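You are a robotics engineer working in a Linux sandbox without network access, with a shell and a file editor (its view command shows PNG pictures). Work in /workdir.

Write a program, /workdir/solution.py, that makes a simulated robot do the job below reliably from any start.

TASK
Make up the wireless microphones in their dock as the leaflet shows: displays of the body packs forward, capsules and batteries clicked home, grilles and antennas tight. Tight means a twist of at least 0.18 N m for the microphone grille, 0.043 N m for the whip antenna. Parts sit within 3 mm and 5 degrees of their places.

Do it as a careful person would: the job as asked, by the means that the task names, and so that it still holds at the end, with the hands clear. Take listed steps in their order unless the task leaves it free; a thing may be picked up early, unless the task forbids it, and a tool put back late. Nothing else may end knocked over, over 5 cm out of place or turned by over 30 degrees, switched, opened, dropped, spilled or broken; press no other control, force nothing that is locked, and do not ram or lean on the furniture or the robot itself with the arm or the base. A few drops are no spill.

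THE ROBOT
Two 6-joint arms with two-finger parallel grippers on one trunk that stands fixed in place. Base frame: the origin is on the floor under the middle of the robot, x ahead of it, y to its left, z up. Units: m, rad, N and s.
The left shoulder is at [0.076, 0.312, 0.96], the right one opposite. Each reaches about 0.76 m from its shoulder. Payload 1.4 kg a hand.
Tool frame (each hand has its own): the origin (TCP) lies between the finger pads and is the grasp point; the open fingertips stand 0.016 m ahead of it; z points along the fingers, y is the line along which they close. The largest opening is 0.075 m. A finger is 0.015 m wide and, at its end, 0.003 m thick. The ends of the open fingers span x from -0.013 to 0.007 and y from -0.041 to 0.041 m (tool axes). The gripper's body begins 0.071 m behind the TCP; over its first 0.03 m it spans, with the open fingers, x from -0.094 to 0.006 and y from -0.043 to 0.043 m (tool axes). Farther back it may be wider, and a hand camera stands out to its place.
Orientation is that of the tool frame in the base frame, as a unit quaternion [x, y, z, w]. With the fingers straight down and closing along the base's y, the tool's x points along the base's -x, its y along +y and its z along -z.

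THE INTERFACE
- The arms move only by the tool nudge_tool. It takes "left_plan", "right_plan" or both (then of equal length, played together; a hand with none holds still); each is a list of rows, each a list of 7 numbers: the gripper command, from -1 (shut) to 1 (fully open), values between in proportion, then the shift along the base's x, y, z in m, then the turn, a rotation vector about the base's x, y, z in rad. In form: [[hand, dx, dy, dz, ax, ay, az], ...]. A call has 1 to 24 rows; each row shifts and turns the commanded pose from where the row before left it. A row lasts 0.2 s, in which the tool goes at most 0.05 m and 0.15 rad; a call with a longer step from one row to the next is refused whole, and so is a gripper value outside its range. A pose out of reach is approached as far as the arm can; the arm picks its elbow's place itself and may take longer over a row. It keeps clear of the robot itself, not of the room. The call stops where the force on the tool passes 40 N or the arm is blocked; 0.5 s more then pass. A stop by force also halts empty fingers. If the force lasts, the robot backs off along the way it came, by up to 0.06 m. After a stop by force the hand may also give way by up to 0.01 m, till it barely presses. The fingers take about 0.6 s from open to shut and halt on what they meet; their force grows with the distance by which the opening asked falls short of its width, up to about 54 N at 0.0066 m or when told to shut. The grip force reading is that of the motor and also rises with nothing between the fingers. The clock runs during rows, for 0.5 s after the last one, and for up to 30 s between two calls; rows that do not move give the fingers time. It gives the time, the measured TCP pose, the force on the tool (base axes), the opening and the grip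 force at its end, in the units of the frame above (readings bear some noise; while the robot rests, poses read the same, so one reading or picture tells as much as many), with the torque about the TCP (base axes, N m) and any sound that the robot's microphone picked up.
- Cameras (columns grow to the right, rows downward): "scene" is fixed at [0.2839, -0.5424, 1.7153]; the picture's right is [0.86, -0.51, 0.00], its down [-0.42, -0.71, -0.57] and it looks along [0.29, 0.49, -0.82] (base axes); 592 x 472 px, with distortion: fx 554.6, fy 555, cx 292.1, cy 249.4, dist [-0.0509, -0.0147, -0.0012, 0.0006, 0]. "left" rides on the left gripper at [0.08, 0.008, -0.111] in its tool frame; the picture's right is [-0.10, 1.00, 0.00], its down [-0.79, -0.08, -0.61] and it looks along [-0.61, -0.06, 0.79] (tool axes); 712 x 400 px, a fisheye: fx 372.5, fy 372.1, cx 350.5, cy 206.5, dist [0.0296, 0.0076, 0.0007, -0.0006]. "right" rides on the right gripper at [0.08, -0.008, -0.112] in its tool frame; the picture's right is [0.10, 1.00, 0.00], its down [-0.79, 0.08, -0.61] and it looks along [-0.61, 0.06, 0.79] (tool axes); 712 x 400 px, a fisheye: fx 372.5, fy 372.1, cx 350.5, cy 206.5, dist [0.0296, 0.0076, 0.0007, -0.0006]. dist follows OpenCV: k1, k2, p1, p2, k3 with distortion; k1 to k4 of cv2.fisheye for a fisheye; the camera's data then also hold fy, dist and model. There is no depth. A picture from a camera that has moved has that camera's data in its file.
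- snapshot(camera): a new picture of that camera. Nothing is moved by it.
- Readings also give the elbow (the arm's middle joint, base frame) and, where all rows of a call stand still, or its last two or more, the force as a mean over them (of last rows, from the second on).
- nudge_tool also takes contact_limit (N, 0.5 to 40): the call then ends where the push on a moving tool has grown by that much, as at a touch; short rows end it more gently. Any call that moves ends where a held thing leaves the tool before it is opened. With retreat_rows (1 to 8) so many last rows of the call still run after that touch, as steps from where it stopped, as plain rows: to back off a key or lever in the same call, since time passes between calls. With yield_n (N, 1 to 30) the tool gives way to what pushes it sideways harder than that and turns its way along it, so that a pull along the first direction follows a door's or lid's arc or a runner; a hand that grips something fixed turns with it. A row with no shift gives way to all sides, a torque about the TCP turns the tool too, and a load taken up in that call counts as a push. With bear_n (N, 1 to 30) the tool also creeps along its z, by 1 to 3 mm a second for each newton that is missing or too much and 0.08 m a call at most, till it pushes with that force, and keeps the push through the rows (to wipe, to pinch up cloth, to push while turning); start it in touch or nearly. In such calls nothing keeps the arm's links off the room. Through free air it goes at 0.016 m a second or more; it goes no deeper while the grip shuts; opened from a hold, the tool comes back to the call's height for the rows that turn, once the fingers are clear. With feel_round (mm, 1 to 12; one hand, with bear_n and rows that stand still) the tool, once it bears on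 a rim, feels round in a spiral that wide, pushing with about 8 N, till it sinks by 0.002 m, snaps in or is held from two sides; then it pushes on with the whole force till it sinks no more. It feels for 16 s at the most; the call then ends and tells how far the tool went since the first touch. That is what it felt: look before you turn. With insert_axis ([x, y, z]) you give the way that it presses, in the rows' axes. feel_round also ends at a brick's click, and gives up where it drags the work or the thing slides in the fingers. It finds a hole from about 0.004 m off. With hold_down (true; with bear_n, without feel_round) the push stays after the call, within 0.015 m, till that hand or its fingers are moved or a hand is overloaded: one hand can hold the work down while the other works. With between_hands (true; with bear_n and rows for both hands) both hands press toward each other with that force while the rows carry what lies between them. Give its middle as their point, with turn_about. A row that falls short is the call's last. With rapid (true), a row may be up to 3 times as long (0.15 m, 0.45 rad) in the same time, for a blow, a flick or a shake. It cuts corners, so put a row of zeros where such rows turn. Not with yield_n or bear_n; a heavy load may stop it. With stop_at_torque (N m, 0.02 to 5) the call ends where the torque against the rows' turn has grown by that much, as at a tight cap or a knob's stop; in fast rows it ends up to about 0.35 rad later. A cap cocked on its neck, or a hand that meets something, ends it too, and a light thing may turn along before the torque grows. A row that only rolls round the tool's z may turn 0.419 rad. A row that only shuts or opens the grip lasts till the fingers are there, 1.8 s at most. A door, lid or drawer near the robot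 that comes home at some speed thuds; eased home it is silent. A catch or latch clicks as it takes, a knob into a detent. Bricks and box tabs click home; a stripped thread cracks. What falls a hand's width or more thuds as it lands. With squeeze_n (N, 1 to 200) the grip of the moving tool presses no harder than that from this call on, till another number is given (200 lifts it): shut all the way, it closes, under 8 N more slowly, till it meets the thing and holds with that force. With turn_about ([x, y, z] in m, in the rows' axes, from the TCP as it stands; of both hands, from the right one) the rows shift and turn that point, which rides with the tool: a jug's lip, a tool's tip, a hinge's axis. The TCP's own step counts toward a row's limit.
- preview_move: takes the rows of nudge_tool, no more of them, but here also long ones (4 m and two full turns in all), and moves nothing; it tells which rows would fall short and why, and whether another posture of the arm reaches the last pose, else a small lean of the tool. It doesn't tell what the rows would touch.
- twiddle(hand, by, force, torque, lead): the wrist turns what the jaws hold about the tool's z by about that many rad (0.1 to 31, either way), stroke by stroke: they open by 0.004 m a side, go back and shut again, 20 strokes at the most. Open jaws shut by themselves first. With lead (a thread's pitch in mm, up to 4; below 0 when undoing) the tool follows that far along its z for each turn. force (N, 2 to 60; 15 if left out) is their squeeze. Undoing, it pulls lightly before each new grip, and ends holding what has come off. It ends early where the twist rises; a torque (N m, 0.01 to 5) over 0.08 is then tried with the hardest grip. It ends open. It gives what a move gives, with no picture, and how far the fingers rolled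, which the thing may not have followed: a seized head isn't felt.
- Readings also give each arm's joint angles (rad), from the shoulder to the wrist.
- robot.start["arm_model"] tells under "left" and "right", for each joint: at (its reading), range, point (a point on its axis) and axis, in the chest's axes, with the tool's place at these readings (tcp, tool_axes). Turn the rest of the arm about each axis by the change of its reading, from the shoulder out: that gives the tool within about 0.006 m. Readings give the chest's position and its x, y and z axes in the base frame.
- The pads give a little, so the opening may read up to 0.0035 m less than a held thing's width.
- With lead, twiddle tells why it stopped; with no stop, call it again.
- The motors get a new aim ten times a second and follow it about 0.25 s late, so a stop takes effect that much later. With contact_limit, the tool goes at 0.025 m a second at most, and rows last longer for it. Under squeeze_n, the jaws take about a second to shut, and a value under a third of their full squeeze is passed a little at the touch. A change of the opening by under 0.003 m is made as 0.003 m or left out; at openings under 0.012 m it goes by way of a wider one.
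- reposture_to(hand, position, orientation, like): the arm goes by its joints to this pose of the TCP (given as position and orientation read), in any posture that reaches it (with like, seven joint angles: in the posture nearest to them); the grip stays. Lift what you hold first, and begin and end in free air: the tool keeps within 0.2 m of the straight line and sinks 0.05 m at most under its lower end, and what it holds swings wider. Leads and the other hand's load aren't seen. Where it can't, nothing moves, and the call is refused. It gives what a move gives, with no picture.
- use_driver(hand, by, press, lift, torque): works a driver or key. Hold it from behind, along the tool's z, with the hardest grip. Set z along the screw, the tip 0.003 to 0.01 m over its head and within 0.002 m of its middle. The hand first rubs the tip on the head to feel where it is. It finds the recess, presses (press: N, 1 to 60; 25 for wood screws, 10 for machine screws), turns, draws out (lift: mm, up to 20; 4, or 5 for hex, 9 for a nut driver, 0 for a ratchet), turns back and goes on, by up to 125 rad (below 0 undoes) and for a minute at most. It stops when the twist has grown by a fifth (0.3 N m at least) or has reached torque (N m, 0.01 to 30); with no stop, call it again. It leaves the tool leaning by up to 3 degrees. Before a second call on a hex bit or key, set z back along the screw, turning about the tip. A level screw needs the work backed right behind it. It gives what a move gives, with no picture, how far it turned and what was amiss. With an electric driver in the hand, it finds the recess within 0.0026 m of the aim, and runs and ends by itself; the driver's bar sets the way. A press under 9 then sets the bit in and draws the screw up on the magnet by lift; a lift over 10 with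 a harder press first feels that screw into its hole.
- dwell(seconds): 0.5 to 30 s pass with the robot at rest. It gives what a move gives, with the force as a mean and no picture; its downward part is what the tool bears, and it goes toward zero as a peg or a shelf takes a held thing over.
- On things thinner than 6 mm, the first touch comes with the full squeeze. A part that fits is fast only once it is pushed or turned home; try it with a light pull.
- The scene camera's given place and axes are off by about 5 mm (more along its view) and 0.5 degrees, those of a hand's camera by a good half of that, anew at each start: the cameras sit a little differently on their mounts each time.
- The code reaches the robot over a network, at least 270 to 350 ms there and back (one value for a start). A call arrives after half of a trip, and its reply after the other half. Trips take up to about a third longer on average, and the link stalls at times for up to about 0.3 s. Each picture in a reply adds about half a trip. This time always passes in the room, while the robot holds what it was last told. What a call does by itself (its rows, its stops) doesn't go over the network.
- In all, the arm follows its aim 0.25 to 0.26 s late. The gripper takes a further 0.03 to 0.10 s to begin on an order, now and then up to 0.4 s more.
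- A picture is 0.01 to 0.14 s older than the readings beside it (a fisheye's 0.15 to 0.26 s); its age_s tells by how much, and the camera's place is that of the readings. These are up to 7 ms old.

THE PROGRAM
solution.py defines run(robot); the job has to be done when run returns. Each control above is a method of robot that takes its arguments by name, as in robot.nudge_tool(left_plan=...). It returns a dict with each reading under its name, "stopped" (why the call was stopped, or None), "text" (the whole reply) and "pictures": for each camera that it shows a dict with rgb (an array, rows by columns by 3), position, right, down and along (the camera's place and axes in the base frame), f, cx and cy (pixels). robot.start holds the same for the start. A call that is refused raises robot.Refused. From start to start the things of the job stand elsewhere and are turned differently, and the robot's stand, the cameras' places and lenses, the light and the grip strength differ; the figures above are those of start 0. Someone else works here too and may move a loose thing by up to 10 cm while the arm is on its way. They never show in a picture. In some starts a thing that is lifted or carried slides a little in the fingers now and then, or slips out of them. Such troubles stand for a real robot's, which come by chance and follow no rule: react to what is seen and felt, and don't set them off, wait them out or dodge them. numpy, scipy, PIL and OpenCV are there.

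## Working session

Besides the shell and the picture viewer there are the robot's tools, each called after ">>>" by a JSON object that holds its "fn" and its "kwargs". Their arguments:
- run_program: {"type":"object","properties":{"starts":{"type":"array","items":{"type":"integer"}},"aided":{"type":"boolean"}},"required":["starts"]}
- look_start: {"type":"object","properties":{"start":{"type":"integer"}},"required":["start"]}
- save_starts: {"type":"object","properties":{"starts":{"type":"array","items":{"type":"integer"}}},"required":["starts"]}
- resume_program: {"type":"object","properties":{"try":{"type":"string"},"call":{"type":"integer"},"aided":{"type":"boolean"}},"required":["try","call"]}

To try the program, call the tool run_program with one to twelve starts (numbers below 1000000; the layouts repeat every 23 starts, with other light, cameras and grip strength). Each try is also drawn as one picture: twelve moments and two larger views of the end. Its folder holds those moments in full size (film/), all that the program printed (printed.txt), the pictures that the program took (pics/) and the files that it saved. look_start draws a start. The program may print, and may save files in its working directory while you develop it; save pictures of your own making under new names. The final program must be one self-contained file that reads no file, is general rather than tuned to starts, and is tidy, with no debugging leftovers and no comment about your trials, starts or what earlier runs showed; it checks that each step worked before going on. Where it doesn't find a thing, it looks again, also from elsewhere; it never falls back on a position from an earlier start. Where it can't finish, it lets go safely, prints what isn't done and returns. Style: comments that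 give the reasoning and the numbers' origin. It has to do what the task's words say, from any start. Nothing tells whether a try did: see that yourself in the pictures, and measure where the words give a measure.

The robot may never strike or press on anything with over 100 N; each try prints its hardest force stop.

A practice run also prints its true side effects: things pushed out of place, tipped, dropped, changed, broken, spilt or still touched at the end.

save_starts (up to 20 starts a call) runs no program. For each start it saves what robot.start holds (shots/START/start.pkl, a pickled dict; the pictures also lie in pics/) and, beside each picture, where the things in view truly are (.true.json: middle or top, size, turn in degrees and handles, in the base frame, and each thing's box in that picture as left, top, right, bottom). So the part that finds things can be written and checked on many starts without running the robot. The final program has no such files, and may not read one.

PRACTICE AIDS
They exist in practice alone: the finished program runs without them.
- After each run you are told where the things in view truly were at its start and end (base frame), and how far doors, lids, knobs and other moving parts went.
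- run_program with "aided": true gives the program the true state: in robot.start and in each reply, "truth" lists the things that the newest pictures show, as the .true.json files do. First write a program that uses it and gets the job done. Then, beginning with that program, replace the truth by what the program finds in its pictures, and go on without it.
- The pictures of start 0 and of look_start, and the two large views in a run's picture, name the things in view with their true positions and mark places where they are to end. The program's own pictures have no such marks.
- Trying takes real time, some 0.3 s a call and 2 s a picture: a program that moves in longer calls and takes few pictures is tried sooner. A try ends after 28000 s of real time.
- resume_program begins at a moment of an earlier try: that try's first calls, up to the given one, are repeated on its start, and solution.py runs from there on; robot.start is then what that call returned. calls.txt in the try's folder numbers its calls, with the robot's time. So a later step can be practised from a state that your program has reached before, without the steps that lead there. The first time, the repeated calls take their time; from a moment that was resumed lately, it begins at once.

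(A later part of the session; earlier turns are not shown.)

```bash
cd /workdir
cat src/c_vision2.py; grep -n "def fit_alone" -A16 src/c_vision.py
```

```text
# ----------------------------------------------------------------------------
# Finding things by colour and shape. A pose is rated by how much better the
# thing's colours explain the pixels it would cover than what is known so far.
# ----------------------------------------------------------------------------
UNEXPLAINED = 7.0  # the misfit granted to a pixel that is like nothing known
# For a pose: the evidence and the area in view, in pixels; the share of the thing that is in view; and
# the shares of that which have the thing's own colours and the table's.
Rating = namedtuple('Rating', 'evidence size shown match bare')


def tint(rgb):
    """Two hues and a brightness, on log scales: a shadow changes only the last."""
    c = np.log(np.asarray(rgb, np.float32) + 10)
    return np.stack([c[..., 0] - c[..., 1], c[..., 2] - c[..., 1], c.mean(-1)], -1)


def hue_miss(tints, hue, least, most):
    """The squared distance of seen hues from one that may be washed out or deepened by these factors."""
    r, b = tints[..., 0], tints[..., 1]
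    deep = np.clip((r * hue[..., 0] + b * hue[..., 1]) / (hue[..., 0] ** 2 + hue[..., 1] ** 2 + 1e-9), least, most)
    return (r - deep * hue[..., 0]) ** 2 + (b - deep * hue[..., 1]) ** 2


def misfit(tints, expected):
    """How badly seen tints fit expected ones, in squared spreads. The spreads are those of the parts in many pictures."""
    light = tints[..., 2] - expected[..., 2]
    # The hue of a dark thing is little more than the light's cast and the camera's grain.
    spread = 0.06 + 0.06 * np.hypot(expected[..., 0], expected[..., 1]) + 0.1 * np.maximum(4.5 - expected[..., 2], 0)
    return (hue_miss(tints, expected, 0.6, 1.35) / spread ** 2
            + ((light + 0.15) / 0.45) ** 2 + (np.maximum(np.abs(light + 0.15) - 0.6, 0) / 0.25) ** 2)


def table_in(view):
    """The picture's tints, brought to the usual exposure, and how badly each fits the table.

    The table's own hue is taken from the picture, since a bright exposure washes it out.
    """
    tints, usual = tint(view.smooth), tint(TABLE_COLOUR)
    green = tints[(tints[..., 0] < -0.1) & (tints[..., 1] < -0.05) & (tints[..., 2] > 4.2)]
    own = np.median(green[::7], 0) if len(green) > 0.03 * view.size.prod() else usual
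    tints[..., 2] += usual[2] - own[2]
    shade = np.maximum(np.abs(usual[2] - tints[..., 2] - 0.25) - 0.5, 0)
    return tints, hue_miss(tints, own, 0.85, 1.5) / 0.027 ** 2 + (shade / 0.1) ** 2


@cache
def swatches(shape):
    """Points spread evenly over a shape's outside, with their normals, the whole area, and their tints."""
    rng, solids = np.random.default_rng(0), [s for s in shape.solids if not s.flat]
    triangles = np.vstack([s.triangles for s in solids])
    owner = np.concatenate([[k] * len(s.triangles) for k, s in enumerate(solids)])
    normals = np.cross(triangles[:, 1] - triangles[:, 0], triangles[:, 2] - triangles[:, 0]) / 2
    normals *= np.sign(np.sum(normals * (triangles.mean(1) - [solids[k].corners.mean(0) for k in owner]), 1))[:, None]
    area = np.linalg.norm(normals, axis=1)
    picked = rng.choice(len(area), 4000, p=area / area.sum())
    points = np.einsum('nk,nkd->nd', rng.dirichlet(np.ones(3), len(picked)), triangles[picked])
    normals, colours = unit(normals[picked]), np.array([s.colour for s in solids])[owner[picked]]
    outside = np.array([not s.vague for s in solids])[owner[picked]]
    for solid in shape.solids:
        depth = ((points + (not solid.flat) * 0.1 * MM * normals) @ solid.normals.T - solid.offsets).max(1)
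        if solid.flat:
            colours[depth < 0.2 * MM] = solid.colour
            outside &= (depth > 0.2 * MM) | (not solid.vague)
        else:
            outside &= depth > 0
    points, normals, colours = points[outside], normals[outside], colours[outside]
    # Each next point is the one farthest from all before, so any leading share of them is spread evenly.
    order, apart = [0], np.full(len(points), np.inf)
    while len(order) < 400:
        apart = np.minimum(apart, np.linalg.norm(np.c_[points, 0.003 * normals] - np.r_[points[order[-1]], 0.003 * normals[order[-1]]], axis=1))
        order.append(apart.argmax())
    return points[order], normals[order], np.full(len(order), area.sum() * outside.mean()), tint(colours[order])


class Canvas:
    """A picture together with the best account of each pixel so far: how far off it is and how badly it fits."""

    def __init__(self, view):
        self.view = view
        self.tints, self.table = table_in(view)
        self.misfit, self.depth = np.minimum(self.table, UNEXPLAINED), np.full(self.table.shape, np.inf)

    @cached_property
    def sights(self):
        """Each pixel's ray in the camera's own axes, which stay true while its pose is fitted."""
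        return self.view.rays(np.stack(np.meshgrid(*map(np.arange, self.view.size)), -1)) @ self.view.T[:3, :3]

    def rays(self, at):
        return self.sights[at] @ self.view.T[:3, :3].T

    def under(self, pixels):
        """Row and column for each position, and whether it lies in the picture."""
        column, row = np.moveaxis(np.clip(np.rint(pixels), 0, self.view.size - 1).astype(int), -1, 0)
        return (row, column), self.view.shows(pixels, 1)

    def within(self, centre, radius):
        """The pixels whose rays pass through a ball."""
        to_centre = place(inverse(self.view.T), centre)
        along = self.sights @ to_centre
        return np.nonzero((to_centre @ to_centre - along ** 2 < radius ** 2) & (along > -radius))[0]

    def covered(self, shape, T):
        """The pixels that a body would cover, with its depth there."""
        near = self.within(place(T, shape.centre), shape.radius)
        depth = in_batches(lambda at: render(self.view.eye, self.rays(at), [(shape, T)])[0], 4000, near)
        front = depth < self.depth.flat[near]
        return near[front], depth[front]

    def grown(self, at, pixels):
        mask = np.zeros(self.depth.shape, np.uint8)
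        mask.flat[at] = 1
        return cv2.dilate(mask, cv2.getStructuringElement(cv2.MORPH_ELLIPSE, (2 * pixels + 1,) * 2)) > 0

    def paint(self, shape, T):
        """Let a known thing account for its pixels; the holder only for pale ones, since things stand in it."""
        at, depth = self.covered(shape, T)
        self.depth.flat[at] = depth
        self.misfit[self.grown(at, 2) & ((shape is not HOLDER) | (self.tints[..., 2] > 4.4))] = 0

    def blank(self, at, margin):
        """Leave out pixels that the robot may hide."""
        self.depth[self.grown(at, margin)] = 0

    def keep_to(self, outline):
        """Leave out what lies beyond the table, given points (x, y) that outline it."""
        on_level = self.view.on_level(self.rays(slice(None)), TABLE_Z)[:, :2]
        self.depth.flat[~inside(outline, on_level, -0.01)] = 0

    def gain(self, at, own, mottled=False):
        """The evidence in each pixel for a thing that has this misfit there. For a mottled one, any strange pixel counts."""
        so_far = self.misfit[at]
        return np.maximum((so_far - own) / UNEXPLAINED, np.where(so_far < UNEXPLAINED, -0.8, 0.6 * mottled - 0.3))

    def dabs(self, shape, poses, count):
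        """For a stack of poses: the swatches' places, the area in pixels that each shows, their distances and tints.

        Faces seen at a slant count for less than their area, since blur mixes them with their surroundings.
        """
        points, normals, areas, tints = (a[:count] for a in swatches(shape))
        points, normals = place(poses, points), normals @ poses[:, :3, :3].swapaxes(1, 2)
        sight = self.view.eye - points
        distance, facing = np.sqrt(np.einsum('pnd,pnd->pn', sight, sight)), np.einsum('pnd,pnd->pn', normals, sight)
        return points, np.maximum(facing, 0) ** 2 * areas / count * self.view.focal.prod() / distance ** 4, distance, tints

    def rate(self, shape, poses, count=400):
        points, area, distance, tints = self.dabs(shape, poses, count)
        at, in_picture = self.under(self.view.project(points))
        shown = area * (in_picture & (distance < self.depth[at]))
        own, table, size = misfit(self.tints[at], tints), self.table[at], shown.sum(1) + 1e-6
        return Rating(np.sum(shown * self.gain(at, own, shape.mottled), 1), size, size / (area.sum(1) + 1e-5),
                      np.sum(shown * (own < np.minimum(table, UNEXPLAINED)), 1) / size,
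                      np.sum(shown * (table < np.minimum(own, 4)), 1) / size)

    def outlined(self, shape, T, poses):
        """For poses not far from T: the share of a shape's outline at which the picture changes more across than along."""
        view, edges = self.view, Edges(self.view, [(shape, T)], [0], 6.0)
        if not len(edges.owner):
            return np.zeros(len(poses))

        def share(poses):
            points = place(poses, edges.local)
            pixels = view.project(points)
            at, in_picture = self.under(pixels)
            shown = edges.weight * in_picture * (np.linalg.norm(points - view.eye, axis=2) < self.depth[at] + 2 * MM)
            across, along = (np.linalg.norm(view.colours(pixels + 3 * way) - view.colours(pixels - 3 * way), axis=2)
                             for way in (edges.normals, edges.normals[:, ::-1] * [1, -1]))
            return np.sum(shown * np.clip((across - along) / 25, 0, 1), 1) / (shown.sum(1) + 0.15 * edges.weight.sum())

        return in_batches(share, 300, poses)

    def banded(self, poses):
        """For poses of a grille: how well its bright band shows, and its collar. Its dark ball looks the same from all sides."""
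        view, light, around = self.view, self.tints[..., 2], rot_z(np.arange(0, 360, 10) * DEG)[:, :3, 0]
        balls = place(poses, [BALL]) - view.eye

        def circle(radius, height, normals=around):
            sight = place(poses, (radius * around + height * UP) * MM) - view.eye
            at, in_picture = self.under(view.project(view.eye + sight))
            facing = -np.sum(normals @ poses[:, :3, :3].swapaxes(1, 2) * unit(sight), 2)
            return at, np.maximum(facing, 0) * in_picture * (np.linalg.norm(sight, axis=2) < self.depth[at]), sight

        bright, beside = (np.max([light[circle(24, height)[0]] for height in heights], 0) for heights in ((31, 33), (27, 37)))
        band = np.sum(np.minimum(circle(24, 32)[1], 0.5) * (np.clip((bright - beside) / 0.4, 0, 1) - 0.3), 1) / 9
        mesh, collar = np.percentile(beside, 25), 0
        for at, shown, sight in (circle(16.5, 3), circle(16.5, 9), circle(15.5, 0, 0 * around - UP)):
            # Before the ball the collar is paler than the mesh; beside it, it is unlike the table.
            over_ball = np.linalg.norm(np.cross(unit(sight), balls), axis=2) < 24 * MM
            fits = np.where(over_ball, (light[at] - mesh - 0.3) / 0.3 * (np.sum((sight - balls) * sight, 2) < 0),
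                            (self.table[at] - 4) / 3 * (self.depth[at] == np.inf))
            collar = collar + np.sum(shown * np.clip(fits, -1, 1), 1) / 25
        return np.c_[band, collar]

    def stands_free(self, shape, T):
        """The share of a body's surroundings that is accounted for: it is low where the body is part of a larger one."""
        at = self.covered(shape, T)[0]
        around = self.grown(at, 5) & ~self.grown(at, 2)
        return np.mean(np.where(self.depth[around] == 0, 0.5, self.misfit[around] < UNEXPLAINED)) if around.any() else 0

    def search(self, shape, rest, allowed, rng):
        """The best poses, at up to six places, of a thing that rests in this way.

        Random poses are put where pixels have the thing's colours; the best at each place breeds, ever more finely.
        """
        coarse = (slice(None, None, 2),) * 2
        hues, shares = np.unique(swatches(shape)[3], axis=0, return_counts=True)
        hopeful = np.any([self.gain(coarse, misfit(self.tints[coarse], hue)) > 0.3 for hue in hues[shares > 0.15 * shares.sum()]], 0)
        rows, columns = np.nonzero(hopeful & (self.depth[coarse] > 0))
        xy = self.view.on_level(self.view.rays(2 * np.c_[columns, rows]), TABLE_Z + place(rest, shape.centre)[2])[:, :2]
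        xy = xy[allowed(xy)]
        if not len(xy):
            return np.zeros((0, 4, 4))
        # One seed for each cell of the table, so that small patches get as many tries as large ones.
        xy = xy[np.unique(np.rint(xy / (0.15 * shape.radius)), axis=0, return_index=True)[1]]
        count = min(20 * len(xy), 3000)
        tries = np.c_[xy[rng.integers(len(xy), size=count)], rng.uniform(0, 2 * np.pi, count)]

        def evidence(tries, swatch_count):
            poses = resting(shape, rest, tries[..., :2], tries[..., 2]).reshape(-1, 4, 4)
            return self.rate(shape, poses, swatch_count).evidence.reshape(tries.shape[:-1])

        first, best = evidence(tries, 60), []
        while len(best) < 6 and first.max() > 0:
            best.append(tries[first.argmax()])
            first[np.linalg.norm(tries[:, :2] - best[-1][:2], axis=1) < 0.6 * shape.radius] = 0
        best = np.reshape(best, (-1, 3))
        for swatch_count, step in ((80, 0.8), (80, 0.5), (120, 0.3), (200, 0.16), (200, 0.09), (400, 0.05)):
            young = best[:, None] + step * np.array([0.3 * shape.radius, 0.3 * shape.radius, 0.7]) * rng.normal(size=(50, 3))
            young[:, 0] = young[:, 1] = best
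            young[:, 1::4, 2] += np.pi
            best = young[np.arange(len(best)), evidence(young, swatch_count).argmax(1)]
        return resting(shape, rest, best[:, :2], best[:, 2])
326:def fit_alone(view, shape, T, play, screens):
327-    """Fit one shape's edges from a pose on, changing nothing else. Gives its pose, edge length and share found."""
328-    estimate = Estimate()
329-    frame = Frame(estimate, None, T, play, shape)
330-    _, length, agreed = fit_edges(view, Frame(estimate, None, view.T, np.zeros(6)), [frame], screens)
331-    return frame.T, length[0], agreed[0]
```

```bash
cd /workdir && ls runs/061_start214/pics | grep png | sort -n | tail -112 | tr '\n' ' '; cat runs/061_start214/pics/997_right.json; cat dev/fnd.py | head -40
```

```text
1803_left.png 1808_left.png 1812_left.png 1815_left.png 1925_left.png 1931_right.png 1935_right.png 1938_scene.png 1941_right.png 1945_right.png 1951_right.png 1954_right.png 1963_right.png 1967_right.png 1970_right.png 1978_right.png 1983_right.png 1986_left.png 1987_right.png 1990_left.png 1991_right.png 1997_left.png 1998_right.png 2002_right.png 2008_right.png 2011_left.png 2018_left.png 2019_right.png 2040_right.png 2046_scene.png 2051_right.png 2054_right.png 2061_right.png 2064_scene.png 2067_right.png 2070_scene.png 2075_right.png 2078_right.png 2083_scene.png 2088_right.png 2091_right.png 2098_right.png 2102_right.png 2105_scene.png 2108_right.png 2111_scene.png 2116_right.png 2119_right.png 2124_scene.png 2127_right.png 2130_scene.png 2135_right.png 2138_right.png 2143_scene.png 2146_right.png 2149_scene.png 2152_right.png 2155_scene.png 2160_right.png 2163_right.png 2168_scene.png 2173_right.png 2176_right.png 2183_right.png 2186_scene.png 2189_right.png 2192_right.png 2197_left.png 2200_left.png 2207_right.png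 2212_scene.png 2217_right.png 2220_right.png 2227_right.png 2230_scene.png 2231_scene.png 2234_right.png 2237_scene.png 2242_right.png 2245_right.png 2250_scene.png 2253_right.png 2256_scene.png 2261_right.png 2264_right.png 2269_scene.png 2272_right.png 2275_right.png 2278_scene.png 2281_right.png 2284_scene.png 2289_right.png 2292_right.png 2297_scene.png 2300_right.png 2303_scene.png 2308_right.png 2311_right.png 2316_scene.png 2319_right.png 2322_scene.png 2327_right.png 2330_right.png 2335_scene.png 2338_right.png 2341_right.png 2344_scene.png 2347_right.png 2352_right.png 2357_left.png 2360_left.png 2365_right.png {"position": [0.4155, -0.2083, 1.1993], "right": [-0.7685, -0.638, -0.0485], "down": [-0.6269, 0.7658, -0.1429], "along": [0.1284, -0.0795, -0.9886], "f": 372.5, "cx": 350.5, "cy": 206.5, "fy": 372.1, "dist": [0.0296, 0.0076, 0.0007, -0.0006], "model": "fisheye", "age_s": 0.224}# offline survey replay: python3 dev/fnd.py [-v] starts...
from offline import *
G=load(); globals().update(G)
import builtins,time; print=builtins.print
class Replay:
    def __init__(s,n):
        old=glob.glob(f'/workdir/runs/*_start{n}/survey.pkl')
        if old: s.start,s.out=pickle.load(open(old[-1],'rb'))
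        else:
            d=sorted(glob.glob(f'/workdir/runs/*_start{n}'))[0 if int(n)!=40 and int(n)!=49 else -1]; s.start,log=read_log(d); s.out=[]; last=s.start
            for _,name,kw,r,look in log:
                if name!='snapshot': last=r
                elif len(s.out)<10: s.out.append(dict(camera=kw['camera'],picture=pickle.load(open(f'{d}/ov/{look:03d}.pkl','rb'))['picture'],reply=last,lean=[np.zeros(6)]*2))
        s.truth=Fake(int(n)%23).truth
    def snapshot(s,camera): return {'pictures':{camera:s.now['picture']}}
def errors(w,truth):
    """per thing error after the best rigid alignment in the plane"""
    pairs=[]
    for t in w.things:
        c=[x for x in truth if TRUE_SHAPES.get(x['name']) is t.shape]
        if c: pairs.append((t,min(c,key=lambda x:np.linalg.norm(x['centre']-t.middle))))
    if not pairs: return []
    P=np.array([t.middle[:2] for t,_ in pairs]); Q=np.array([x['centre'][:2] for _,x in pairs]); ok=np.linalg.norm(P-Q,axis=1)<.04
    if ok.sum()>=3:
        a=(P-P[ok].mean(0))@[1,1j]; b=(Q-Q[ok].mean(0))@[1,1j]; r=np.sum((b*a.conj())[ok]); r/=abs(r); e=abs(a*r-b); dy=np.angle(r)
    else: e=np.linalg.norm(P-Q,axis=1); dy=0
    out=[]
    for (t,x),d in zip(pairs,e):
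        flag=''
        if t.shape in (DOCK,HOLDER,BLACK_PACK,BEIGE_PACK):
            y=wrap(np.arctan2(t.T[1,0],t.T[0,0])+dy-x['yaw']*DEG)/DEG
            if t.shape is HOLDER: y=(y+90)%180-90
            if abs(y)>4: flag+=' yaw%+.0f'%y
        if t.shape is HANDLE:
            y=wrap(np.arctan2(t.T[1,2],t.T[0,2])+dy-(x['yaw']+90)*DEG)/DEG
            if abs(y)>4: flag+=' yaw%+.0f'%y
        tilt=angle_between(t.T[:3,2],UP)/DEG
        if abs(tilt-x['tilt'])>15 or abs(t.middle[2]-x['centre'][2])>.005: flag+=' tilt%.0f/%.0f'%(tilt,x['tilt'])
        out.append((t,d*1e3,flag))
    return out
```

```bash
cd /workdir && ls && cmp solution.py dev/final_061.py && echo same && wc -l src/*.py && df -h . | tail -1
```

```text
__pycache__
dev
pics
runs
shots
solution.py
src
start0
view
same
   160 src/a_geometry.py
   236 src/b_shapes.py
   331 src/c_vision.py
   233 src/c_vision2.py
   328 src/d_arm.py
   461 src/e_sight.py
   196 src/e_world.py
   201 src/f_plan.py
   478 src/g_skills.py
   293 src/h_fitting.py
   239 src/h_making_way.py
   232 src/i_job.py
  3388 total
/dev/vda        252G  2.8G   79G   4% /
```

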